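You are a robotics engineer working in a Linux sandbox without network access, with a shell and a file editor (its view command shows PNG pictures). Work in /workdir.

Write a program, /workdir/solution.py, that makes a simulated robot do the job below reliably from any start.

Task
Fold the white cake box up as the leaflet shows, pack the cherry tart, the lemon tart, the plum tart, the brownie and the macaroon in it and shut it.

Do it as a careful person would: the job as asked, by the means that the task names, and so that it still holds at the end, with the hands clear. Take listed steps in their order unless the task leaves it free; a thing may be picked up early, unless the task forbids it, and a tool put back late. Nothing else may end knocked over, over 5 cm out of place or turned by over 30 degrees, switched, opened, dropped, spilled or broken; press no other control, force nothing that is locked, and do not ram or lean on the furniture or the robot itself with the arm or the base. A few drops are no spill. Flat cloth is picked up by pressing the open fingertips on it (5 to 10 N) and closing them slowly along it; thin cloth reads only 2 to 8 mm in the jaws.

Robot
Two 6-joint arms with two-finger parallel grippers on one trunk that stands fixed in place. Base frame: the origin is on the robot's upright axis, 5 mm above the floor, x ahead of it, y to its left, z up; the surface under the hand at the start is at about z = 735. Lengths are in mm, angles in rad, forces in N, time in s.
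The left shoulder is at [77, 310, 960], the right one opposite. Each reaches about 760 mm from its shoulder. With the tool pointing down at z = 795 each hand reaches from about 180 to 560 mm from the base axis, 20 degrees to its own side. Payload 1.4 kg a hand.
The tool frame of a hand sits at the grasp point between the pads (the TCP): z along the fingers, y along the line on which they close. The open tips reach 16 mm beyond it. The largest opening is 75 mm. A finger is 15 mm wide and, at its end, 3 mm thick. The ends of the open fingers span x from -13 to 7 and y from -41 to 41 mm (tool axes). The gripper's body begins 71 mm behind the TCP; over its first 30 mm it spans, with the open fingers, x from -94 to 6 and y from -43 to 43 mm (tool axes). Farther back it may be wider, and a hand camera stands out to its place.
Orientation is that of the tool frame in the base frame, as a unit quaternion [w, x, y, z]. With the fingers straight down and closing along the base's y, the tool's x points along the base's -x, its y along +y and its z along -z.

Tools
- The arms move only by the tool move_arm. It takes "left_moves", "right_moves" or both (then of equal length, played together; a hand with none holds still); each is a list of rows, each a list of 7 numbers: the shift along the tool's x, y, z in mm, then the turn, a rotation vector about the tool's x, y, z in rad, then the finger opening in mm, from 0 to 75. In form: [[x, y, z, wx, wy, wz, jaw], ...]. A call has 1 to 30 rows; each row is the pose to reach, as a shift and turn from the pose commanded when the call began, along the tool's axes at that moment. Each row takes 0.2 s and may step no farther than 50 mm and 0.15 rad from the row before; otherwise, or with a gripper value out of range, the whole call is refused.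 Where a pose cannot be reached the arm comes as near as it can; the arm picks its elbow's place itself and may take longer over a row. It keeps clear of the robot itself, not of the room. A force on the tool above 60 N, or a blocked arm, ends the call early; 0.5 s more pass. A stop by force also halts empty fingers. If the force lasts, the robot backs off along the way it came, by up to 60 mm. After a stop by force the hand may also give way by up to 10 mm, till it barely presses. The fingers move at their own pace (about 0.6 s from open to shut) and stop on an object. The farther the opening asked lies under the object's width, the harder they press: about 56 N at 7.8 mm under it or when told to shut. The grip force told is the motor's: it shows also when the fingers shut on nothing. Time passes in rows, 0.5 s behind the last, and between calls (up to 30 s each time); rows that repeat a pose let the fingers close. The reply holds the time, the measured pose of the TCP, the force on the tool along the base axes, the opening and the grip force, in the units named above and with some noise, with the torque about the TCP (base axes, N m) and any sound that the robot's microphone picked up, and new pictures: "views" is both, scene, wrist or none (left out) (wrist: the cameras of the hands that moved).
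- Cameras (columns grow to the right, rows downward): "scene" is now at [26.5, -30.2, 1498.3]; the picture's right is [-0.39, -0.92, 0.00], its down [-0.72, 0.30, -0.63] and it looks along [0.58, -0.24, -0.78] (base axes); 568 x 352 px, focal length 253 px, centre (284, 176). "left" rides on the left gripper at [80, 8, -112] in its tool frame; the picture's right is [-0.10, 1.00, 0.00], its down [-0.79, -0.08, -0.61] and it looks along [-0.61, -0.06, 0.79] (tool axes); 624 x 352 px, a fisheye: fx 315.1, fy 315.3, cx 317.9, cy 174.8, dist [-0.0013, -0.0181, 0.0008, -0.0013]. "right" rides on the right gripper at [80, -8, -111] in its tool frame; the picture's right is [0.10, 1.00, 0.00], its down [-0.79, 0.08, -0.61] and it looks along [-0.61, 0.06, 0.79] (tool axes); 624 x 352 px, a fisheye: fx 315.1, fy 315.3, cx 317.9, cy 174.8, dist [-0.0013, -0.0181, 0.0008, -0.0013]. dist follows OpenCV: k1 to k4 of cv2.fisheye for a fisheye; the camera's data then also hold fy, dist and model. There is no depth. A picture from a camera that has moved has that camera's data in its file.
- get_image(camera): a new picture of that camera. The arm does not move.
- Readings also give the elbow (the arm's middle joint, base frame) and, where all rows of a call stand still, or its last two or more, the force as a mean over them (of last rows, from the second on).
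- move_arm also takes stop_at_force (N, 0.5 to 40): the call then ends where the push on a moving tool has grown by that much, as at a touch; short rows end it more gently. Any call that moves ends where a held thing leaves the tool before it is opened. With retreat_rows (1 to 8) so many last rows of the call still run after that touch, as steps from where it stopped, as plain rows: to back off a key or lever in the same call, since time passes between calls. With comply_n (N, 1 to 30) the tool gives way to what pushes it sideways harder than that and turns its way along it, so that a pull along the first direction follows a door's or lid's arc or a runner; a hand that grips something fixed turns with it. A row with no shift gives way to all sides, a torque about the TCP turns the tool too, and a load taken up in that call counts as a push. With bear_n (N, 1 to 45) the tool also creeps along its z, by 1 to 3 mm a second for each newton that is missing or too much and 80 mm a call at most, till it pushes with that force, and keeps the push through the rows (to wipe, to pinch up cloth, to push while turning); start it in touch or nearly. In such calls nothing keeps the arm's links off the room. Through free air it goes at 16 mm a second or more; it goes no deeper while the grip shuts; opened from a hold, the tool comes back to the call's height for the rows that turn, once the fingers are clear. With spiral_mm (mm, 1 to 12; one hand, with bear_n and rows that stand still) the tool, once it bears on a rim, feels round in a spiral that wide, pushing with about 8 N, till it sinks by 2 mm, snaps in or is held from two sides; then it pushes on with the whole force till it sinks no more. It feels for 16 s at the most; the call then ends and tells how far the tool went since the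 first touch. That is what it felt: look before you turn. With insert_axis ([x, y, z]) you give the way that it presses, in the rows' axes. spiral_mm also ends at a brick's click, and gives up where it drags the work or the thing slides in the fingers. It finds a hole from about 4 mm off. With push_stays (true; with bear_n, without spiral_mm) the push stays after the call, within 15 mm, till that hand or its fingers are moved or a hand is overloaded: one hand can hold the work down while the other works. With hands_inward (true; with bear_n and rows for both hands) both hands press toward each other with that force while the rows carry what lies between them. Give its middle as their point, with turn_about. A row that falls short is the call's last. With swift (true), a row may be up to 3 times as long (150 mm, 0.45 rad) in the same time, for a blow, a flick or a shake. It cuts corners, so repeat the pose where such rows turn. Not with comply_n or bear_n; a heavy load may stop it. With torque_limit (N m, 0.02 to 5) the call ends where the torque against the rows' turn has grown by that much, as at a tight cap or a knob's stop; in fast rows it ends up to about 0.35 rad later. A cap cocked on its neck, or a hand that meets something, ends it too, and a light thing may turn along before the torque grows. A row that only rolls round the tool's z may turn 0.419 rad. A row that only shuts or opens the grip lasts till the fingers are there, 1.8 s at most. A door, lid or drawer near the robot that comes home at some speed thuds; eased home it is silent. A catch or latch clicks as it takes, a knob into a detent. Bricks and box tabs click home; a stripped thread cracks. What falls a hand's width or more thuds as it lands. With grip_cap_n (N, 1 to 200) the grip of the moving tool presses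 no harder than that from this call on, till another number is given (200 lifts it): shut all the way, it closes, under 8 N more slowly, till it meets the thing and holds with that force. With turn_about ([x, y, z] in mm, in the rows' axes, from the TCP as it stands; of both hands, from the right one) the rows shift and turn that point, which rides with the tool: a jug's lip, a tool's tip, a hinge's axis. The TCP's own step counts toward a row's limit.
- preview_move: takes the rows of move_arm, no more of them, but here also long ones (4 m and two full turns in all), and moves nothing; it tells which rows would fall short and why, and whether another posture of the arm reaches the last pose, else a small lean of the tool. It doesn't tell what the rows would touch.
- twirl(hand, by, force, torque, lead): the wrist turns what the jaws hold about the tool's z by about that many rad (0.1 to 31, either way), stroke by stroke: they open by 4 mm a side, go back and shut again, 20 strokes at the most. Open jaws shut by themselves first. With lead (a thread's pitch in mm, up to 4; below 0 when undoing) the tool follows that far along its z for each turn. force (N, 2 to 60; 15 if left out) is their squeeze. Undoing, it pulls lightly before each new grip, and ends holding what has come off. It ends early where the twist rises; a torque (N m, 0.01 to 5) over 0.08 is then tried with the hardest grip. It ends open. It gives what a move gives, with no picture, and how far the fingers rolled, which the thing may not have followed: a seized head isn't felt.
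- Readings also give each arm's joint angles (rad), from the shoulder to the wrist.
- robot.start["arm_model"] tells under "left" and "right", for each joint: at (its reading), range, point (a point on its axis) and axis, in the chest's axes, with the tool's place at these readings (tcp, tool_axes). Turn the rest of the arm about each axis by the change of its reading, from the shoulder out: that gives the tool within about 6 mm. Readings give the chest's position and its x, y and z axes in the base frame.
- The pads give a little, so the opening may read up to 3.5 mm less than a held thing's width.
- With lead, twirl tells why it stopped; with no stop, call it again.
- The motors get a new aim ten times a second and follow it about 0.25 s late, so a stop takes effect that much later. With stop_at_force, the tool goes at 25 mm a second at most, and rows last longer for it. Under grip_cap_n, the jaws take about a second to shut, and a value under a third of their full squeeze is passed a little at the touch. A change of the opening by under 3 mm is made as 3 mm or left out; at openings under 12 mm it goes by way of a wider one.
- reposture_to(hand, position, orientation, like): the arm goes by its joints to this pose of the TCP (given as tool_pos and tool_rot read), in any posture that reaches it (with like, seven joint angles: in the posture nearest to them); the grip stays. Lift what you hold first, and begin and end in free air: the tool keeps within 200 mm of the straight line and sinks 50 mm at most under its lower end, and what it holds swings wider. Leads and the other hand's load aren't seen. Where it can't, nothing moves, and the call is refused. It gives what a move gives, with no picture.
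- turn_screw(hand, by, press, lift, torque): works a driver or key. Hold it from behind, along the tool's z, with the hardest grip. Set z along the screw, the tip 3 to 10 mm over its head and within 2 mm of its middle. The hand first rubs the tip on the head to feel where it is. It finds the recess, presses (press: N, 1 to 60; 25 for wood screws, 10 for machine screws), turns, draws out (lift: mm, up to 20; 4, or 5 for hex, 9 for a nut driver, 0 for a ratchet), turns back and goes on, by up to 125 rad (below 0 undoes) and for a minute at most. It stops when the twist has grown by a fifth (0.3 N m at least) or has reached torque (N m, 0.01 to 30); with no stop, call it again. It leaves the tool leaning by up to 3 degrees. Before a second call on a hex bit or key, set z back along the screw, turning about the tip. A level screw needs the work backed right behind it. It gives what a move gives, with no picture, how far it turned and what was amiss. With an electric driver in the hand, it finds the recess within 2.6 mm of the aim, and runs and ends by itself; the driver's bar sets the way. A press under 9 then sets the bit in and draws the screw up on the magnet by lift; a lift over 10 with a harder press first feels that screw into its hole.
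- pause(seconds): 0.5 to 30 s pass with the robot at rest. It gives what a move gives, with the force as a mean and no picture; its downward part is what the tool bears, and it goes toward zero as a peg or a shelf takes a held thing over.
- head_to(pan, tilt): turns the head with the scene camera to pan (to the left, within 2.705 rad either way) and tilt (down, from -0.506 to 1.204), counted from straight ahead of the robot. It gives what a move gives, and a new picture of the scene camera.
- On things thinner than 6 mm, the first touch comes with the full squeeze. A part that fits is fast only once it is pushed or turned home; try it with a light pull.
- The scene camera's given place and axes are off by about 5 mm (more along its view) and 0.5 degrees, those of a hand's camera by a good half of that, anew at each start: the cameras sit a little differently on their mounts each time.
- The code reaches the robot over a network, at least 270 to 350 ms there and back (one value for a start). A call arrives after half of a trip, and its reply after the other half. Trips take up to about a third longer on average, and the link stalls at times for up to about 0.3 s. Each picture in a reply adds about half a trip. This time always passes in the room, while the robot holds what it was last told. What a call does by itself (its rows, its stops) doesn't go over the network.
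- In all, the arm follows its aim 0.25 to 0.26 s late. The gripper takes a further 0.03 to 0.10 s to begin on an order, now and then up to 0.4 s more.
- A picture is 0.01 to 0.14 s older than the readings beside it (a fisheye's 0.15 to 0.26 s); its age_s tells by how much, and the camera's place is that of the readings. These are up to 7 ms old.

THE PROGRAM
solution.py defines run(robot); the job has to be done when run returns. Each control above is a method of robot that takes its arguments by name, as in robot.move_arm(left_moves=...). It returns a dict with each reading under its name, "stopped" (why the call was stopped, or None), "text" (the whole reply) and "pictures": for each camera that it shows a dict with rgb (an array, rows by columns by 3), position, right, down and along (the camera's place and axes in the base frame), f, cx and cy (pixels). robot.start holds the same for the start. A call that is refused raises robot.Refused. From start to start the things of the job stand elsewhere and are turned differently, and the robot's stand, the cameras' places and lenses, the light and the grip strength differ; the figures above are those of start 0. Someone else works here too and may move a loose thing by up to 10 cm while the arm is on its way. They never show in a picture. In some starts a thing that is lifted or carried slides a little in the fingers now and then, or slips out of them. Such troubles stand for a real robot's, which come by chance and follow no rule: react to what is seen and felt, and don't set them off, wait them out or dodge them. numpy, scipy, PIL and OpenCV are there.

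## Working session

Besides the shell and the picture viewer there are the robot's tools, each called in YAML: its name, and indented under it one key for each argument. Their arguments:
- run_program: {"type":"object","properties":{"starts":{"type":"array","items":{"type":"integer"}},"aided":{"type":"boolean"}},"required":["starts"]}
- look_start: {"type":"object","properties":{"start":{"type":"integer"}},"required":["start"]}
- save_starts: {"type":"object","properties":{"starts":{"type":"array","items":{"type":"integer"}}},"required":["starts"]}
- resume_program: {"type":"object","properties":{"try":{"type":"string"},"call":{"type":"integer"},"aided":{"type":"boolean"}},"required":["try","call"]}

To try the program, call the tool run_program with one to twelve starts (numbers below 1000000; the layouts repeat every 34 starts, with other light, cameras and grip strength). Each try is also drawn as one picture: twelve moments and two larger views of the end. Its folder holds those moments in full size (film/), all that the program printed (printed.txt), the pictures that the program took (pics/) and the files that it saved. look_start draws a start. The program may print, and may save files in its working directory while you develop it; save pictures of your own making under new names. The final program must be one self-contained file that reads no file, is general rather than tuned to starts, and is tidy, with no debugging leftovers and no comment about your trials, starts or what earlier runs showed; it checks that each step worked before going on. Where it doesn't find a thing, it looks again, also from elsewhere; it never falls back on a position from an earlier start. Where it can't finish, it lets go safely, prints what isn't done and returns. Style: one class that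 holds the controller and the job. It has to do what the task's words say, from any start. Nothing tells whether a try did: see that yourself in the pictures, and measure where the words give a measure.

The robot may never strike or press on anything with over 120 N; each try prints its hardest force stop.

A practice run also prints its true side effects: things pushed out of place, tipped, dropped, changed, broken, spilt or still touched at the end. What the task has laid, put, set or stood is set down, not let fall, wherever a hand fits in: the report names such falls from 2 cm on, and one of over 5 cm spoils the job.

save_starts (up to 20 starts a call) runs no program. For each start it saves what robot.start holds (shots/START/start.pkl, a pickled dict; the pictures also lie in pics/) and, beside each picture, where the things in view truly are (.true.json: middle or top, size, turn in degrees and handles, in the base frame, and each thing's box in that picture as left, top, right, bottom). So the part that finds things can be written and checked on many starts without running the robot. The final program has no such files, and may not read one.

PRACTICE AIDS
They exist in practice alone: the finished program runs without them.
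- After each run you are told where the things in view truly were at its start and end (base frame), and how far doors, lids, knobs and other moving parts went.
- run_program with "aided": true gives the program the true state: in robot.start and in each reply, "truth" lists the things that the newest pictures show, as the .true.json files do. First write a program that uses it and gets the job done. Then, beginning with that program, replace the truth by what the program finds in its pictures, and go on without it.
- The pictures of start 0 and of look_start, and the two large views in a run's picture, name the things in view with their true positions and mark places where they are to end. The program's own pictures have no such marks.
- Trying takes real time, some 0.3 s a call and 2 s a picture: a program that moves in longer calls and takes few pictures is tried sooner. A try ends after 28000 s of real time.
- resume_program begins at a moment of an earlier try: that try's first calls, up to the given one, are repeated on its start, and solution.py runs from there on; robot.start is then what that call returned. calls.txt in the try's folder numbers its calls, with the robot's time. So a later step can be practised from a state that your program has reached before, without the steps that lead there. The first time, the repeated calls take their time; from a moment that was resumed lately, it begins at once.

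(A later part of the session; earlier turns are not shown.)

```bash
cd /workdir; sed -i "s/; take('board',p\[:3\]+S.turned_body((36,0))\[:0\]) //" dev/pd2.py; time python3 dev/pd2.py
```

```text
34s2   0.52  -8   0   0 |0.34  -8   4   0 |0.35  -9  -2   0 |0.40  -8   1   0 y-32 |0.65  -6   3   0
34l7   0.00  32 -16   0 |0.00  32 -28   0 |0.00  32  14   0 |0.12 -95 -46  -0 y-41 |0.13 -98  48   1
34l8   0.11 -34 -67   0 |0.11 -89 -48   0 |0.11 -13  90   1 |0.53   3   8  -5 y 12 |0.22   9  13  -4
34l9   0.30  14  12 -10 |0.30   7  10  -5 |0.21  54 -32   0 |0.85  -1  12  -3 y -1 |0.87  -6  15   1
34l10  0.51  -0  15 -11 |0.77  -1  13 -12 |0.11 -11  15   0 |0.70  -3  13 -10 y  2 |0.13 -13  16   0
34l11  0.55  14  15 -12 |0.71   2   6  -5 |0.64  14   2 -13 |0.29   6   6  -3 y-30 |0.86  -4   3   2
35s2   0.46   1 -14   0 |0.69   1 -11   0 |0.44  -5 -13   0 |0.54   0  -7   0 y -9 |0.65   0  -8   0
35l7   0.00 -46 -100   0 |0.11  92 -100   0 |0.11  72 -86   0 |0.00 -100 -100   0 y 26 |0.00 -82  26   0
35l8   0.28   2  14  -6 |0.12  -4  -0   0 |0.12 -36 -90   0 |0.16  76  51   1 y  9 |0.15  65 -81  -1
35l9   0.77  -1   8  -6 |0.89  -4   7  -4 |0.84  -2   3 -12 |0.72  -4   8  -2 y -2 |0.29  -2   7  -0
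35l10  0.88   1   6  -8 |0.38  -4   6  -5 |0.78  -2  -1 -14 |0.84  -5   7  -4 y  1 |0.32  -4   8   0
35l11  0.21 -85 -21   0 |0.62   1   3  -8 |0.20 -32  18   0 |0.75  -2   6  -5 y  1 |0.58  -6   7   4
36s2   0.69  -5  -2   0 |0.70  -6  -2   0 |0.43 -10  -1   0 |0.45   1  -7   0 y -0 |0.66  -4  -1   0
36l6   0.11 -76 -97   0 |0.19   0   3  -1 |0.63  14  14 -12 |0.11 -60 -70   0 y 13 |0.43 -32 -54  -1
36l7   0.44   9  10  -4 |0.32   5   5  -3 |0.14  29  60   0 |0.54  -0  -4  -2 y -6 |0.42 -33 -56   1
36l8   0.89   1   7  -8 |0.89  -2   5  -6 |0.75   0   2 -14 |0.43   6   0   0 y-27 |0.50  -2   5   0
36l9   0.63   5   5 -11 |0.22 -36  10   0 |0.64   1  -2 -12 |0.73  -1   5  -8 y -0 |0.75  -5   8   2
36l10  0.85   5   7  -9 |0.22 -68 -86   0 |0.68   4   0 -13 |0.67  -0   5  -5 y -3 |0.71  -3   5   2
37s2   0.66  -8   1   0 |0.53  -8   3   0 |0.45  -6  -0   0 |0.61  -8  -0   0 y-11 |0.76  -8   3   0
37l7   0.09  38 -115   1 |0.11 -39 -90   0 |0.10 -27 -87  -1 |0.17   1 -97   1 y-14 |0.28  -7 -11  -3
37l9   0.00 -46 -94   0 |0.00  50 -46   0 |0.00  38  80   0 |0.00  56 -82   0 y 16 |0.08 -84 -112  -2
37l11  0.40  -6   6  -2 |0.89  -6   4  -2 |0.82   0   1 -11 |0.84  -7   2  -4 y  1 |0.53  -8   5   2
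37l12  0.56  -4   4  -4 |0.77  -3   3  -5 |0.21 -92  12   2 |0.87  -5   2  -4 y -1 |0.80  -9   4   5
38s2   0.74   5   5   0 |0.53   7   6   0 |0.48   9   6   0 |0.58   4   4   0 y 19 |0.77   6   8   0
38l6   0.00  98  98   0 |0.00 -100  92   0 |0.00 -76  14   0 |0.12  85 -69   0 y-16 |0.10   4 -64  -1
38l7   0.44   2  13  -5 |0.11  92 -10   0 |0.16   5   2  -0 |0.59  -2   1  -1 y -3 |0.19 -75  90  -1
38l8   0.47  -5   1  -2 |0.41  -3  -0  -6 |0.73   2  -1 -13 |0.77  -4   1  -2 y  0 |0.55  -7   2   2
38l9   0.83  -2   1  -4 |0.20 -17 -27   0 |0.22 -92 -19  -2 |0.81  -2  -0  -2 y  0 |0.72  -6  -0   3
38l10  0.22  80 -34  -2 |0.21  98 -51   0 |0.85   1   8 -10 |0.68  -0   1  -2 y  0 |0.63  -3  -1   4
39s2   0.59   6   4   0 |0.55   5   5   0 |0.39  -0  10   0 |0.34   3 -17   0 y -8 |0.60   6  10   0
39l7   0.00  86  92   0 |0.00 -94  -4   0 |0.00 -100  68   0 |0.07  96 -96   0 y-35 |0.09  52 -103   0
39l8   0.11   1 -83   0 |0.44   6   9  -3 |0.48  18  15  -7 |0.38  13  -1  -2 y-40 |0.49  14  14  -4
39l9   0.52  -0   3  -7 |0.90  -2   2  -4 |0.77   4   0 -12 |0.73  -3   4   0 y -0 |0.48  -3   3  -4
39l10  0.21  89 -50   2 |0.92  -1   1   0 |0.58  11   2 -11 |0.68  -0   1  -4 y -0 |0.27  -2   1   0
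39l11  0.11  74 -22   2 |0.21  95 -42   2 |0.92   5  -1  -4 |0.21  17  -7   0 y -8 |0.68   2   0   2
40s2   0.40   1  -5   0 |0.70   3 -10   0 |0.39   4 -14   0 |0.53   9  -6   0 y-14 |0.74   5  -8   0
40l6   0.11 -94 -83   0 |0.11  34 -85  -0 |0.11 -19 -77  -1 |0.49   7  15  -6 y  5 |0.15 -81  70  -3
40l7   0.12   9  -3  -0 |0.46   5   9  -4 |0.28   1   8  -2 |0.52   2   4  -2 y  5 |0.50   7   9  -0
40l8   0.86  -3   2  -7 |0.93  -6   2   0 |0.55  -3   3  -4 |0.71  -5   4  -2 y -1 |0.74  -5   2  -2
40l9   0.59  -2   2  -6 |0.33  -2   1  -3 |0.21 -63 -57   0 |0.73  -2   0  -4 y -4 |0.70  -2  -0   0
40l10  0.11  58 -30   0 |0.22 102 -105   0 |0.91   3   5  -7 |0.32  10  -9  -4 y-27 |0.83  -2   3   2
41s2   0.63   0   1   0 |0.38   0  -3   0 |0.47   0  -5   0 |0.52   4  -2   0 y-17 |0.67   2  -0   0
41l7   0.00  32 -52   0 |0.00  32 -34   0 |0.00  32  -4   0 |0.00 -16 -88   0 y  0 |0.11 -115 -56   1
41l8   0.03 -103 -104  -0 |0.12 -104 -76  -0 |0.12 -86   2  -0 |0.12 -107 -26   0 y -9 |0.21  10  12  -2
41l9   0.81  -2   1  -9 |0.80  -3   2  -8 |0.58  -3   2  -9 |0.48  -6  -4  -3 y -6 |0.68  -3   3  -4
41l10  0.28 -13   9  -1 |0.20   6  89   1 |0.22 -16  67   0 |0.85   4   4  -8 y  1 |0.85  -2   9  -2
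41l11  0.21 -96 -55   0 |0.37   7   2  -8 |0.34  -5   2  -3 |0.48  -2   6  -7 y 25 |0.84  -3   2  -1
42s2   0.48  14  10   0 |0.46  12   8   0 |0.40  13   2   0 |0.46  16  11   0 y  4 |0.61  13  10   0
42l6   0.11  -7 -85   0 |0.11  -7  -3   1 |0.53  13  20 -13 |0.15  72   4   0 y-16 |0.29  21 -63   3
42l7   0.23   8   2  -3 |0.16   2   3  -1 |0.64  14  17 -12 |0.20  50 -92  -3 y 40 |0.28  19 -58   2
42l8   0.23  80 -84   0 |0.30  -3   4  -2 |0.66  -2   5  -9 |0.48  -2  -1   0 y -6 |0.37  -2   6  -0
42l9   0.22 -35   5   0 |0.47  -6   6  -8 |0.22 -52  72   0 |0.61 -10   7  -2 y -0 |0.85  -9   8  -2
42l10  0.88  -4   7  -9 |0.31  -9   5  -2 |0.86  -2   3 -12 |0.33  -6  -6   2 y 37 |0.78  -7   6   0
43s2   0.44   3  11   0 |0.63   3  10   0 |0.41   2   5   0 |0.45   4   8   0 y 39 |0.51   4  12   0
43l7   0.00   8  98   0 |0.00 -100  74   0 |0.00 -94  86   0 |0.00 -94  20   0 y -5 |0.00 -100  98   0
43l8   0.31   3  10  -3 |0.23   5   1  -3 |0.11   9 -50   0 |0.52   1  -0  -3 y-12 |0.16  33 -15   0
43l9   0.74   9  -1 -13 |0.84   3  -0  -9 |0.73   0   1  -8 |0.43  -7   7  -2 y 25 |0.62  -2   2   2
43l10  0.36 -11  12   1 |0.87  -0  -1 -11 |0.12  19   0   0 |0.48 -12   8   7 y 15 |0.11  32  93   0
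43l11  0.22 -95  34  -2 |0.21 -15  23  -4 |0.89  -1  -5  -9 |0.42  -5  -0   0 y -1 |0.73  -3  -0   2
44s2   0.44   9   0   0 |0.48   5   2   0 |0.46   9  -1   0 |0.55   3  -2   0 y-10 |0.33 -60   2   0
44l6   0.11  31  68   1 |0.49   5   8  -3 |0.62   8  20 -12 |0.62   5   5  -5 y  3 |0.25 -48 -67  -1
44l7   0.13 -71 -30  -1 |0.30   1  -1   1 |0.73  10  18 -13 |0.60  -1  -1  -1 y 18 |0.33 -48 -62   2
44l8   0.50   1   9  -7 |0.86  -2   9  -4 |0.72  -1   8 -11 |0.54  -6   7   2 y -8 |0.25  -2  11   0
44l9   0.92  -3  11  -8 |0.22  85 102  -0 |0.12   8  56   0 |0.52  -5   8  -4 y  0 |0.31  -9  19  -2
44l10  0.22 -94  86   0 |0.34  -4   6  -3 |0.90  -2   3 -11 |0.28  -3 -10  -5 y-37 |0.54  -2   8  -4
45s2   0.61  -5  16   0 |0.65  -3  16   0 |0.49  -5  18   0 |0.49  -3   8   0 y 33 |0.55  -2  17   0
45l7   0.00  98 -58   0 |0.00  50  50   0 |0.00 -28  -4   0 |0.14 107 -93   1 y-31 |0.00 -28 -16   0
45l8   0.11  -4 -100   0 |0.17   1   1  -1 |0.34  10   6  -4 |0.45   7   0   0 y 17 |0.50   7   9   1
45l9   0.85  -2   2 -13 |0.90  -3   5  -2 |0.26  -4   5  -2 |0.62  -4   5  -2 y  0 |0.63  -7   6   5
45l10  0.37  -1 -10  -2 |0.25  -6  -4   2 |0.21 -100 -48  -2 |0.45  -6 -10   4 y 35 |0.33  -1   5  -5
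45l11  0.12  28  62   0 |0.53  -2   6  -8 |0.78   1   8 -11 |0.14  15 -22   0 y-33 |0.62  -7   4   2
12s2   0.43   6   4   0 |0.53   3   2   0 |0.38   7   0   0 |0.54   3  -2   0 y  5 |0.60   4   4   0
14s2   0.48  -3  -1   0 |0.73  -5  -1   0 |0.43  -5  -7   0 |0.45   6  -0   0 y-16 |0.48   0   6   0
15s2   0.55  -6   2   0 |0.30  -4   1   0 |0.51  -5   2   0 |0.59  -8   0   0 y 11 |0.52  -6   4   0
5s2    0.71   9   4   0 |0.57   9   4   0 |0.52   5   2   0 |0.61  10   4   0 y  5 |0.61  10   4   0
13s2   0.62   5  -6   0 |0.27   5  -6   0 |0.53   8  -9   0 |0.43  13  -9   0 y -6 |0.49   6  -6   0
17s2   0.72  -4  -0   0 |0.65  -5  -0   0 |0.57  -2  -3   0 |0.56  -6  -3   0 y-12 |0.59  -2   2   0
20s2   0.54  12  -3   0 |0.68   9  -3   0 |0.42   9  -8   0 |0.43  11  -8   0 y-33 |0.70  10  -1   0
21s2   0.63  -2   1   0 |0.50  -2   3   0 |0.52  -1   2   0 |0.60  -6   0   0 y -5 |0.54  -2   2   0
S2     0.75   6   1   0 |0.71   6   2   0 |0.62   6   1   0 |0.42   6   4   0 y 13 |0.73   6   3   0
S3     0.24  57 -339   0 |0.30   6   1   0 |0.23 -80  -7   0 |0.51   4   1   0 y 14 |0.64   6  -1   0
S13    0.60   4  -9   0 |0.26   6  -8   0 |0.44   6 -14   0 |0.43   8  -9   0 y 12 |0.44   6  -6   0
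S14    0.48  -7  -2   0 |0.72  -9   0   0 |0.41 -12   1   0 |0.38 -10  -4   0 y-10 |0.23 -39 -335   0
S15    0.23 -112 -293   0 |0.23 -47 -246   0 |0.47  -8   2   0 |0.37 -14  -7   0 y-19 |0.56 -10   2   0
S18    0.52  -4  -4   0 |0.35  -2   0   0 |0.42  -7  -6   0 |0.62  -6  -2   0 y -5 |0.56  -2  -1   0
cherry tart [ 1.15  0.   -1.27] [0.26 0.27 0.2 ] 2695
lemon tart [ 0.19  1.21 -0.52] [0.03 0.24 0.13] 2726
plum tart [ 0.53 -0.44 -1.21] [0.11 0.23 0.17] 2953
brownie [ 0.25  0.1  -1.1 ] [0.04 0.06 0.29] 3731
macaroon [ 0.13  0.24 -0.1 ] [0.04 0.04 0.22] 3265
crust [ 0.22  0.4  -0.32] [0.04 0.08 0.2 ] 1061
board [ 0.27  0.29 -0.73] [0.04 0.08 0.23] 2067
real	0m33.569s
user	0m25.744s
sys	0m6.663s
```

```bash
cd /workdir; python3 - <<'E'
p='dev/p0_head.py'; s=open(p).read()
old=s[s.index("COLOURS = {"):s.index("# The right arm at zero")]
new='''COLOURS = {'cherry tart': ((1.1, 0, -1.2), (.3, .27, .35)),
           'lemon tart': ((.19, 1.2, -.5), (.06, .27, .35)),
           'plum tart': ((.48, -.4, -1.1), (.15, .25, .35)),
           'brownie': ((.25, .1, -1.15), (.05, .06, .35)),
           'macaroon': ((.13, .24, -.1), (.045, .05, .3)),
           'crust': ((.23, .48, -.4), (.05, .1, .35)),
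           'board': ((.29, .33, -.75), (.055, .09, .35)),
           'table': ((-.25, .1, -.7), (.12, .08, .45)),
           'grey': ((0, 0, -.5), (.04, .05, .7))}

'''
s=s.replace(old,new).replace("turned_body((17.5, 20))","turned_body((16.3, 20))"); open(p,'w').write(s)
E
dev/mk.sh; python3 dev/pd2.py > /tmp/pd.txt; grep -v 'l[678] ' /tmp/pd.txt | head -24; tail -7 /tmp/pd.txt; rm -f /tmp/*.png; python3 - <<'E'
import sys; sys.path.insert(0,'/workdir/dev')
from pd2 import *
rb=R(); rb.start=pickle.load(open('/workdir/shots/0/start.pkl','rb')); s=S.Dev(rb); ims=[]; lab=[]
for l,st,v,T,dz in data():
    if l in('35l9','44l9','44s2','45l10','34l9','39s2'):
        s.__dict__.update(st); col=[(255,0,0),(255,255,0),(160,0,255),(0,160,255),(255,255,255)]
        im=sum((s.likeness(v,k)[...,None].clip(0,1))*np.array(c) for k,c in zip(KINDS,col))
        a,b=v[1]['rgb'],im
        if v[0]=='scene': a,b=[x[120:280,90:374] for x in(a,b)]
        ims+=[a,b.astype(np.uint8)]; lab+=[l,'']
sheet(ims,4,k=.55,labels=lab)
E
```

```text
34s2   0.68  -8   1   0 |0.65  -8   3   0 |0.54  -9   3   0 |0.57  -9   1   0 y-14 |0.74  -6   4   0
34l9   0.40   0  12  -4 |0.67  -9  16   0 |0.21  30 -13  -1 |0.89   4  11  -6 y  1 |0.91  -3  14   0
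34l10  0.62  -6  14  -8 |0.89 -20  13   1 |0.12 -34  32   0 |0.76  -1  14 -13 y  2 |0.13 -17  21   0
34l11  0.69   1   5  -3 |0.77 -19  -1   8 |0.83   4   3  -6 |0.31   8   8  -4 y-32 |0.85  -2   5  -2
35s2   0.73  -2 -12   0 |0.56   1 -12   0 |0.60  -2 -10   0 |0.49  -4 -14   0 y-18 |0.61   0  -7   0
35l9   0.75  -7   8   4 |0.82 -12  10  14 |0.94  -5  10   2 |0.79  -4   9  -4 y -2 |0.39  -3   7  -0
35l10  0.91 -11   9   3 |0.49  -6   6  -5 |0.88  -5   9  -3 |0.89  -4   7  -6 y -2 |0.52  -4   8   0
35l11  0.21 -86 -21  -2 |0.69  -9   5   2 |0.20 -29  20  -2 |0.82  -0   7  -7 y  1 |0.76  -5   6   2
36s2   0.70  -5  -2   0 |0.59  -6  -2   0 |0.50  -6  -2   0 |0.41   3  -7   0 y  8 |0.65  -4  -1   0
36l9   0.70  -7   4  -0 |0.22 -35  12   2 |0.80  -3   4  -7 |0.76  -1   5  -8 y -0 |0.88  -4   6   0
36l10  0.86  -7   1   3 |0.22 -72 -79   0 |0.78  -2   4  -5 |0.66  -1   4  -4 y -3 |0.88  -3   4   2
37s2   0.79  -8   1   0 |0.75  -8   2   0 |0.62  -8   1   0 |0.54  -4  -2   0 y  5 |0.77  -8   4   0
37l9   0.00 -46 -94   0 |0.00  50 -46   0 |0.00  38  80   0 |0.00  62 -88   0 y 16 |0.08 -84 -112  -2
37l11  0.40  -5   4  -0 |0.80 -13   9  16 |0.89 -10   6   3 |0.83  -6   1  -8 y  2 |0.52  -7   4   0
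37l12  0.55  -2   2  -4 |0.77 -12   4   7 |0.22 -94  12   0 |0.86  -4   2  -6 y -1 |0.76  -4   1  -1
38s2   0.76   5   5   0 |0.71   5   6   0 |0.66   6   5   0 |0.55  11   8   0 y 26 |0.66   8   8   0
38l9   0.82  -4  -4   6 |0.33  -1   2  -5 |0.22 -96 -20   2 |0.90  -1  -1  -4 y  0 |0.69   1  -1  -3
38l10  0.21  83 -40   0 |0.21   1 -27   0 |0.88  -3  -3   2 |0.72  -2   2  -3 y  0 |0.82  -2   1   0
39s2   0.72   4   6   0 |0.70   4   6   0 |0.53   5   6   0 |0.49  10   8   0 y -5 |0.66   6  10   0
39l9   0.54  -0   4   2 |0.83  -9   5  12 |0.85  -6   2   0 |0.80  -3   2  -4 y  2 |0.49  -2   3  -5
39l10  0.21  88 -50   0 |0.87  -8  -2  11 |0.64   1   1  -3 |0.81   1   1  -6 y  0 |0.22 -74 -72   0
39l11  0.12  45 -74   0 |0.22  93 -42  -0 |0.87  -3  -3   7 |0.19  17  -7   0 y -8 |0.72   2   0   2
40s2   0.73   3  -8   0 |0.49   6  -8   0 |0.52   1 -11   0 |0.44  -2 -12   0 y-11 |0.70   5  -8   0
40l9   0.55  -1   0  -4 |0.43  -6  -3   3 |0.21 -65 -60   0 |0.85  -2   2  -4 y -1 |0.61  -0   2  -3
cherry tart [ 1.16 -0.01 -1.3 ] [0.22 0.27 0.19] 2765
lemon tart [ 0.2   1.17 -0.51] [0.03 0.25 0.13] 3212
plum tart [ 0.54 -0.45 -1.26] [0.09 0.15 0.15] 3017
brownie [ 0.25  0.09 -1.09] [0.04 0.06 0.29] 3700
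macaroon [ 0.13  0.24 -0.1 ] [0.04 0.05 0.22] 3441
crust [ 0.22  0.39 -0.35] [0.05 0.08 0.21] 1160
board [ 0.27  0.29 -0.73] [0.04 0.08 0.24] 2150
```

View /tmp/a.png

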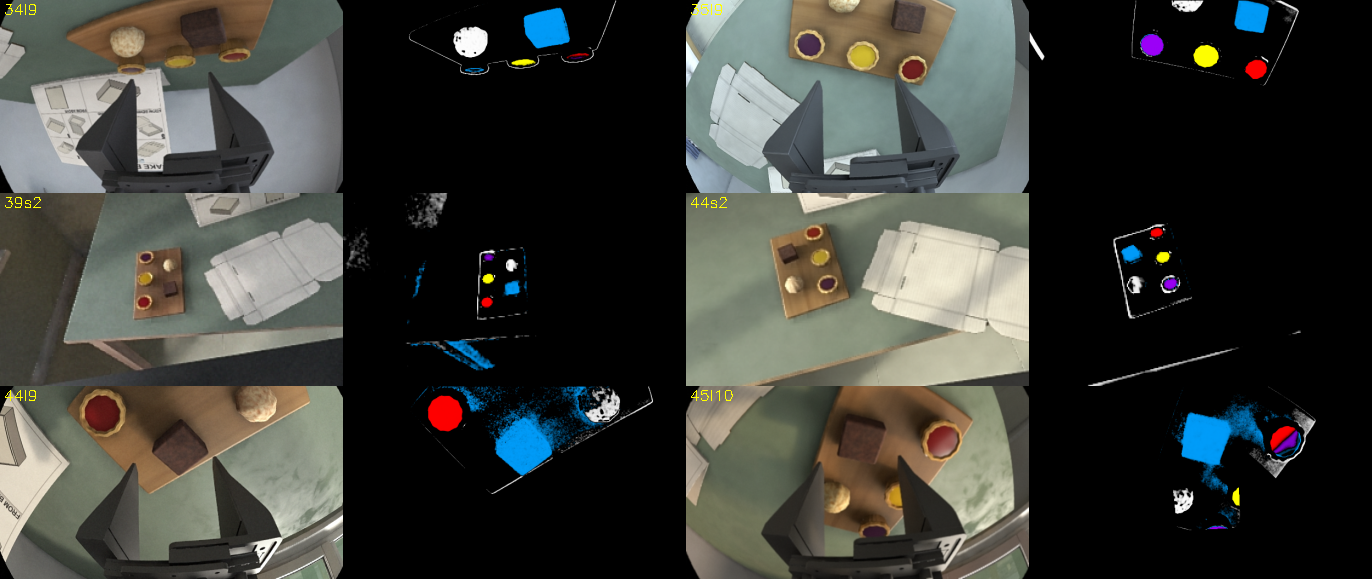

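```bash
cd /workdir; python3 - <<'E'
p='dev/p0_head.py'; s=open(p).read()
s=s.replace("turned_body((16.3, 20))","turned_body((17, 20))"); open(p,'w').write(s)
p='dev/p6_pack.py'; s=open(p).read()
s=s[:s.index("    def likeness(")]+'''    def looks(self, view, kind):
        """For each pixel its colour, and how much that is like a pastry's: from -1 to 1, and 0 where it is hidden."""
        name, picture, _, mask = view
        red, green, blue = np.log((cv2.GaussianBlur(picture['rgb'].astype(np.float32), (0, 0), .7) + 8) / (self.white[name] + 8)).T
        colour = np.array([red - green, green - blue, (red + green + blue) / 3]).T
        odds = {each: (1 + (((colour - mean) / spread) ** 2).sum(2) / 12) ** -7.5 / np.prod(spread)
                for each, (mean, spread) in COLOURS.items()}
        likeness = ((2 * odds[kind] + sum(odds[each] for each in IN_GLARE.get(kind, ()))) / (sum(odds.values()) + .02) - 1) * (1 - mask)
        return np.dstack([colour, np.pad(likeness[1:-1, 1:-1], 1)]).astype(np.float32)

    def spot(self, view, kind, places):
        """How well a pastry shows at the best of the places (x, y, z, yaw), and that place made exact."""
        looks, camera = self.looks(view, kind), self.camera(*view[:2])

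        def pixels(points):
            return project(view[1], apply(inverse(camera), points))

        def merits(spots, near):
            face = PASTRIES[kind].face @ about(UP, near[3]).T
            rim = face[ConvexHull(pixels(near[:3] + face), qhull_options='QJ').vertices]
            rim, middle = finer([*rim, rim[0]], 32 // len(rim) or 1)[1:], (rim.max(0) + rim.min(0)) / 2
            rings = np.array([sample(looks, pixels(spots[:, None] + middle + scale * (rim - middle)))
                              for scale in (.35, .7, .86, .95, 1.05, 1.14, 1.3, 1.6)])
            patch = (rings[:4, ..., 3] - rings[4:, ..., 3]).mean((0, 2)) / 2
            edge = np.linalg.norm((rings[3] - rings[4]) * [2, 2, 1, 0], axis=2)
            return patch * (.6 + EW * (edge / (edge + .5)).mean(1))

        likeness = sample(cv2.blur(looks[..., 3], (5, 5)), pixels(places[None, :, :3] + PASTRIES[kind].face.mean(0)))[0]
        places = places[np.argsort(-likeness)[:1500]]
        best = places[merits(places[:, :3], np.median(places[:30], 0)).argmax()]
        axes = np.array([[1, 0, 0], [0, 1, 0], 3 * unit(best[:3] + 15 * UP - camera[:3, 3]) * (view[0] != 'scene')])
        level, shifts = best[2], np.array(list(product((0, -1, 1, -2, 2), repeat=3))) @ axes
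        for size in (3, 1.5, 1.5, .7):
            spots, trials = best[:3] + size * shifts, []
            for turn in range(-4, 5) if kind == 'brownie' else [0]:
                near = best + [0, 0, 0, 3.5 * size * turn]
                merit = merits(spots, near) - ((spots[:, 2] - level) / PZ) ** 2
                trials.append((merit.max(), np.r_[spots[merit.argmax()], near[3]]))
            merit, best = max(trials, key=lambda trial: trial[0])
        return merit, best
'''
open(p,'w').write(s)
p='dev/p0_head.py'; s=open(p).read()
s=s.replace("# The right arm at zero","IN_GLARE = {'cherry tart': ('plum tart', 'brownie'), 'plum tart': ('brownie',), 'lemon tart': ('macaroon',)}\nEW, PZ = .8, 30\n\n# The right arm at zero").replace("))}\n\nIN_GLARE","))}\nIN_GLARE"); open(p,'w').write(s)
E
dev/mk.sh; cat > dev/pd3.py <<'E'
import sys; sys.path.insert(0,'/workdir/dev')
from pd2 import *
import re
rb=R(); rb.start=pickle.load(open('/workdir/shots/0/start.pkl','rb')); s=S.Dev(rb); D=data(); rows=[]
for lab,st,v,T,dz in D:
    s.__dict__.update(st); cam=S.inverse(s.camera(*v[:2]))
    for k in KINDS:
        c=np.array([*T[k]['centre'][:2],s.x[2]+12,0]); loc=S.apply(cam,c[:3]+[-3,5,0]+S.PASTRIES[k].face); uv=S.project(v[1],loc)[None]
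        if ((S.sample(v[3],uv)[0]==0)&np.all((uv[0]>[40,1])&(uv[0]<[580,350]),1)).mean()<.85: continue
        if v[0]!='scene' and np.linalg.norm(loc[0])>260: continue
        R_=400 if v[0]=='scene' else 100
        P=np.array([c+[a,b,0,0] for a in range(-R_,R_,6) for b in range(-R_,R_,6)]); P=P[(P[:,0]>220)&(P[:,1]<480)]
        m,p=s.spot(v,k,P); e=p-c; e[3]=(p[3]-T[k]['yaw']+45)%90-45 if k=='brownie' else 0; rows.append((re.sub(r'(?<=[ls])\d+','',lab),lab,v[0],k,m,e))
for cam in('scene','left'):
    for k in KINDS:
        r=[(l,m,e-np.r_[np.median([x[5][:3] for x in rows if x[0]==g],0),0]) for g,l,c,kk,m,e in rows if c==cam and kk==k]; E=np.array([x[2] for x in r]); M=np.array([x[1] for x in r])
        print(cam,k[:5],len(r),'merit',np.percentile(100*M,[0,10,50]).round(),'bias',np.median(E,0),'p90',np.percentile(abs(E),90,0),*[f'{l}:{m:.2f}{e.round()}' for l,m,e in r if abs(e[:3]).max()>8 or m<.42][:4])
E
time python3 dev/pd3.py
```

```text
scene cherr 24 merit [61. 64. 75.] bias [0. 0. 0. 0.] p90 [0.8 0.8 0.  0. ]
scene lemon 24 merit [48. 51. 60.] bias [0. 0. 0. 0.] p90 [1.2 0.8 0.  0. ]
scene plum  25 merit [43. 46. 53.] bias [-0.1 -0.7  0.   0. ] p90 [2.1 1.9 0.  0. ]
scene brown 25 merit [21. 33. 43.] bias [0.  0.  0.  1.8] p90 [ 6.6  5.4  0.  17.2] 35s2:0.39[ -2.  -3.   0. -10.] 36s2:0.31[ 8. -4.  0.  7.] 39s2:0.38[ 3.  1.  0. -3.] 40s2:0.37[  5.   1.   0. -14.]
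scene macar 25 merit [30. 46. 57.] bias [0.8 1.5 0.  0. ] p90 [2.2 3.7 0.  0. ] 44s2:0.41[1. 4. 0. 0.] 14s2:0.30[ 6. 12.  0.  0.]
left cherr 10 merit [ 38.  67. 103.] bias [-0.6 -1.4  1.8  0. ] p90 [2.3 4.4 2.5 0. ] 38l10:0.38[ 4. -3.  4.  0.]
left lemon 17 merit [50. 63. 93.] bias [-2.9  1.8  3.7  0. ] p90 [6.8 4.  6.6 0. ] 34l10:0.87[-9.  2.  0.  0.] 34l11:0.78[-8. -9.  7.  0.]
left plum  12 merit [ 82.  84. 102.] bias [ 0. -0.  0.  0.] p90 [3.  2.2 3.9 0. ]
left brown 18 merit [50. 58. 76.] bias [ 0.7  0.  -4.2  0. ] p90 [4.2 3.1 6.2 2.3] 39l10:0.80[ 0.  0. -8. -0.]
left macar 21 merit [50. 60. 77.] bias [0.  0.  0.4 0. ] p90 [2.1 3.2 3.8 0. ]
real	0m33.096s
user	0m30.987s
sys	0m1.824s
```

```bash
cd /workdir; for r in 047 048 049; do echo == $r; grep -v '^ *$' runs/${r}_start5/printed.txt | sed -E 's/(fear|bear)[RL]=[-0-9.]+ ?//g; s/(front|top|inner)=[-0-9.]+ ?//g' | cut -c1-200 | tail -22; done; sed -n '/^def exp/,$p' runs/049_start5/solution.py | cut -c1-220 | grep -v STATE; cat dev/exp_tuck.py | cut -c1-200
```

```text
== 047
207 up off [ 0.7 -0.2  1.3] F [ 0.3 -0.   1.2] back=91 lid=41 flap=57 wingL=87 wingR=86 box[420, -64, 751] y180 t0
207    : out [ 27.4 186.3] in [ 52.2 203.6] w 30.2 g 0.1 F [-0.3 -0.   1.2]
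208 on off [-0.5  0.6  1.1] F [ 1.5 -0.2  0.2] back=91 lid=41 flap=57 wingL=87 wingR=86 box[420, -64, 751] y180 t0
208    : out [ 40.5 165.7] in [ 65.3 183.1] w 30.2 g 0.1 F [-1.5 -0.2  0.2]
209 land off [-1.1 -0.5  3.6] F [ 1.6 -1.4  2.2] back=91 lid=63 flap=66 wingL=87 wingR=87 box[421, -71, 751] y180 t0
209    : out [-4.7 80.4] in [19.9 97.9] w 30.2 g 0.0 F [-1.6 -1.4  2.2]
210 push off [-0.5  3.   8.4] F [ 1.1 -6.1  3.4] back=83 lid=71 flap=105 wingL=87 wingR=87 box[422, -79, 751] y180 t0
210    : out [20.5 73.2] in [44.6 91.1] w 30.0 g 0.0 F [-1.1 -6.1  3.4]
211 down off [-0.5  2.1  8.8] F [ 0.8 -4.8  3.4] back=84 lid=76 flap=122 wingL=87 wingR=87 box[422, -79, 751] y180 t0
211    : out [19.5 56.7] in [43.7 74.5] w 30.0 g 0.1 F [-0.8 -4.8  3.4]
212 in off [ 0.5  0.3 -1.6] F [-2.   0.7 -0.6] back=83 lid=67 flap=65 wingL=87 wingR=87 box[422, -79, 751] y180 t0
212    : out [ 5.9 46.1] in [20.5 56.4] w 17.9 g 0.0 F [ 2.   0.7 -0.6]
213 home off [ 3.8 -1.6 -3.3] F [-0.6 -0.2  2.9] back=83 lid=67 flap=65 wingL=87 wingR=87 box[422, -79, 751] y180 t0
213    : out [-11.2  18.4] in [18.3 38.7] w 35.8 g 0.7 F [ 0.6 -0.2  2.9]
214 off off [ 1.5 -0.6 -2.5] F [ 0.8  0.3 -1.3] back=83 lid=67 flap=65 wingL=87 wingR=87 box[422, -79, 751] y180 t0
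214    : out [-51.1  88.3] in [-21.8 108.6] w 35.7 g 0.0 F [-0.8  0.3 -1.3]
215 off off [ 0.9 -0.2 -1.9] F [-0.6 -0.3 -1.2] back=52 lid=41 flap=65 wingL=87 wingR=87 box[421, -47, 751] y178 t0
== 048
206 back: out [-6.8  0.2] in [31.4 63.9] w 74.3 g 0.0 F [ 1.  -2.9 21.3] back=91 lid=46 flap=57 wingR=86 box[423, -66, 751] y-179 t0
207 seat off [-1.4 -5.8  0.3] F [ 3.6 -5.3  1.5] back=91 lid=48 flap=57 wingL=87 wingR=86 box[424, -67, 751] y-179 t0
207    : out [-3.4 24.8] in [-3.4 24.8] w 0.0 g 5.5 F [-3.6 -5.3  1.5]
208 look off [-0.   0.1 -2. ] F [-0.7 -0.8 -0.9] back=91 lid=47 flap=57 wingL=87 wingR=86 box[424, -67, 751] y-179 t0
208    : out [-20.4 123.6] in [-20.4 123.6] w 0.0 g 5.3 F [ 0.7 -0.8 -0.9]
   fit [164.3 200.3] box [423.9 -66.7 749.2] -179.0
ready 208
209 touch off [-1.4  0.5  1.8] F [1.1 0.1 0.3] back=91 lid=47 flap=57 wingL=87 wingR=86 box[424, -67, 751] y-179 t0
209    : out [ 31.  149.8] in [ 31.  149.8] w 0.0 g 5.3 F [-1.1  0.1  0.3]
210 bend off [2.4 5.  2.2] F [ 0.4 -1.7  2. ] back=87 lid=76 flap=74 wingL=87 wingR=87 box[424, -77, 751] y-178 t0
210    : out [19.6 68.9] in [19.6 68.9] w 0.0 g 5.0 F [-0.4 -1.7  2. ]
211 down off [2.  3.9 3.6] F [ 0.4 -1.7  3.4] back=86 lid=83 flap=76 wingL=87 wingR=87 box[425, -77, 751] y-178 t0
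211    : out [18.5 49.3] in [18.5 49.3] w 0.0 g 5.7 F [-0.4 -1.7  3.4]
212 roll off [-1.1  3.3 -0.9] F [-2.5  7.6 15.7] back=89 lid=79 flap=81 wingL=87 wingR=87 box[425, -77, 751] y-178 t0
213 leave off [-0.1 -0.5 -2.6] F [-0.4  0.2 -1. ] back=90 lid=82 flap=57 wingL=87 wingR=87 box[424, -76, 751] y-178 t0
213    : out [-1.1 87.9] in [-1.1 87.9] w 0.0 g 5.2 F [ 0.4  0.2 -1. ]
214 home off [-0.7 -0.1  3. ] F [ 2.6 -0.7  7.9] back=91 lid=87 flap=27 wingL=87 wingR=87 box[424, -76, 751] y-178 t0
214    : out [29.3 46.5] in [29.3 46.5] w 0.0 g 5.1 F [-2.6 -0.7  7.9]
215 off off [ 1.1 -1.1 -1.6] F [-0.3 -0.8 -0.2] back=90 lid=82 flap=44 wingL=87 wingR=87 box[423, -73, 751] y-177 t0
215    : out [-21.7 108.9] in [-21.7 108.9] w 0.0 g 5.2 F [ 0.3 -0.8 -0.2]
216 off off [ 1.8 -0.3 -1. ] F [-0.3 -0.1 -1.2] back=53 lid=51 flap=45 wingL=87 wingR=87 box[419, -63, 751] y-179 t0
218 end off [-0.4 -1.   0.2] F [ 3.6 -0.4 -0.9] back=53 lid=51 flap=45 wingL=87 wingR=87 box[419, -63, 751] y-179 t0
== 049
211 bend off [1.1 1.6 1.3] F [ 2.5 -3.8  2. ] back=85 lid=77 flap=88 wingL=87 wingR=87 box[424, -77, 751] y-178 t0
211    : out [16.1 68. ] in [16.1 68. ] w 0.0 g 4.9 F [-2.5 -3.8  2. ]
212 down off [ 1.4 -0.4 -1.2] F [ 2.  -2.6  1.6] back=86 lid=84 flap=92 wingL=87 wingR=87 box[424, -77, 751] y-178 t0
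212    : out [14.  44.3] in [14.  44.3] w 0.0 g 5.7 F [-2.  -2.6  1.6]
213 roll off [-0.9  2.8 -2.2] F [-0.8  3.2 18.2] back=88 lid=85 flap=92 wingL=87 wingR=87 box[424, -77, 751] y-178 t0
214 leave off [ 1.2  0.4 -2.7] F [ 0.5  0.3 -1.6] back=88 lid=85 flap=91 wingL=87 wingR=87 box[424, -76, 751] y-178 t0
214    : out [-0.2 87.8] in [-0.2 87.8] w 0.0 g 4.8 F [-0.5  0.3 -1.6]
215 home off [ 2.7 -4.9 -9.2] F [0.6 1.6 3. ] back=87 lid=95 flap=84 wingL=87 wingR=87 box[423, -74, 751] y-178 t0
215    : out [24.2 34. ] in [24.2 34. ] w 0.0 g 5.7 F [-0.6  1.6  3. ]
216 off off [ 2.1 -0.7 -3.4] F [ 0.4  0.6 -1. ] back=87 lid=95 flap=84 wingL=87 wingR=87 box[423, -74, 751] y-178 t0
216    : out [-21.3 107.1] in [-21.3 107.1] w 0.0 g 5.2 F [-0.4  0.6 -1. ]
217 off off [-0.4 -0.2 -0.8] F [-3.4  0.5 -0.3] back=87 lid=95 flap=84 wingL=87 wingR=87 box[423, -74, 751] y-178 t0
219 end off [ 0.7 -0.5 -0.5] F [ 1.3 -1.  -0.7] back=87 lid=95 flap=84 wingL=87 wingR=87 box[423, -74, 751] y-178 t0
def exp(s):
    Dev.quiet=True; h='right'; go=partial(goh,s,h); gl=partial(goh,s,'left')
    old=s.x.copy(); s.x[[0,1,5]]=419,-73,np.pi; B=s.crease('back',0); s.x=old
    sync(s); F=s.crease('front',0)
    tip=lambda sz,force=(0,0),lean=45: tipway(F,1,8,0,sz,lean,0,force)
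    def g(tag,*w,**k): gl(tag,*w,**k); where(s,'left',F,'   ')
    low=lambda p,lean=60,force=(0,0): tipway(B,-1,12,1,(-p[0],p[1]),lean,75,force)
    g('bend',tip((15,66),(3,-1.2)))
    g('down',tip((15,45),(3,-1.5)))
    go('roll',*[low((2,2),a,(2,-18)) for a in (55,50,45,41)])
    g('leave',tip((4,50)),tip((-5,60)),tip((0,90)))
    g('home',tip((30,90)),tip((30,45)),tip((30,43),(0,-4)))
    g('off',tip((30,46)),tip((-20,110)),hold=5)
    go('off',low((2,2),41),low((30,80),45),low((90,130),45),hold=10)
    s.call('pause',seconds=20); go('end',low((90,130),45))
def exp(s):
    Dev.quiet=True; h='right'; go=partial(goh,s,h); gl=partial(goh,s,'left')
    old=s.x.copy(); s.x[[0,1,5]]=419,-73,np.pi; B=s.crease('back',0); s.x=old
    sync(s); F=s.crease('front',0)
    tip=lambda sz,force=(0,0),lean=45: tipway(F,1,8,0,sz,lean,0,force)
    def g(tag,*w,**k): gl(tag,*w,**k); where(s,'left',F,'   ')
    low=lambda p,lean=60,force=(0,0): tipway(B,-1,12,1,(-p[0],p[1]),lean,75,force)
    g('bend',tip((15,66),(3,-1.2)))
    g('down',tip((15,45),(3,-1.5)))
    go('roll',*[low((2,2),a,(2,-18)) for a in (55,50,45,41)])
    g('leave',tip((4,50)),tip((-5,60)),tip((0,90)))
    g('home',tip((30,90)),tip((30,45)),tip((30,43),(0,-4)))
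    g('off',tip((30,46)),tip((-20,110)),hold=5)
    go('off',low((2,2),41),low((30,80),45),low((90,130),45),hold=10)
    s.call('pause',seconds=20); go('end',low((90,130),45))
```

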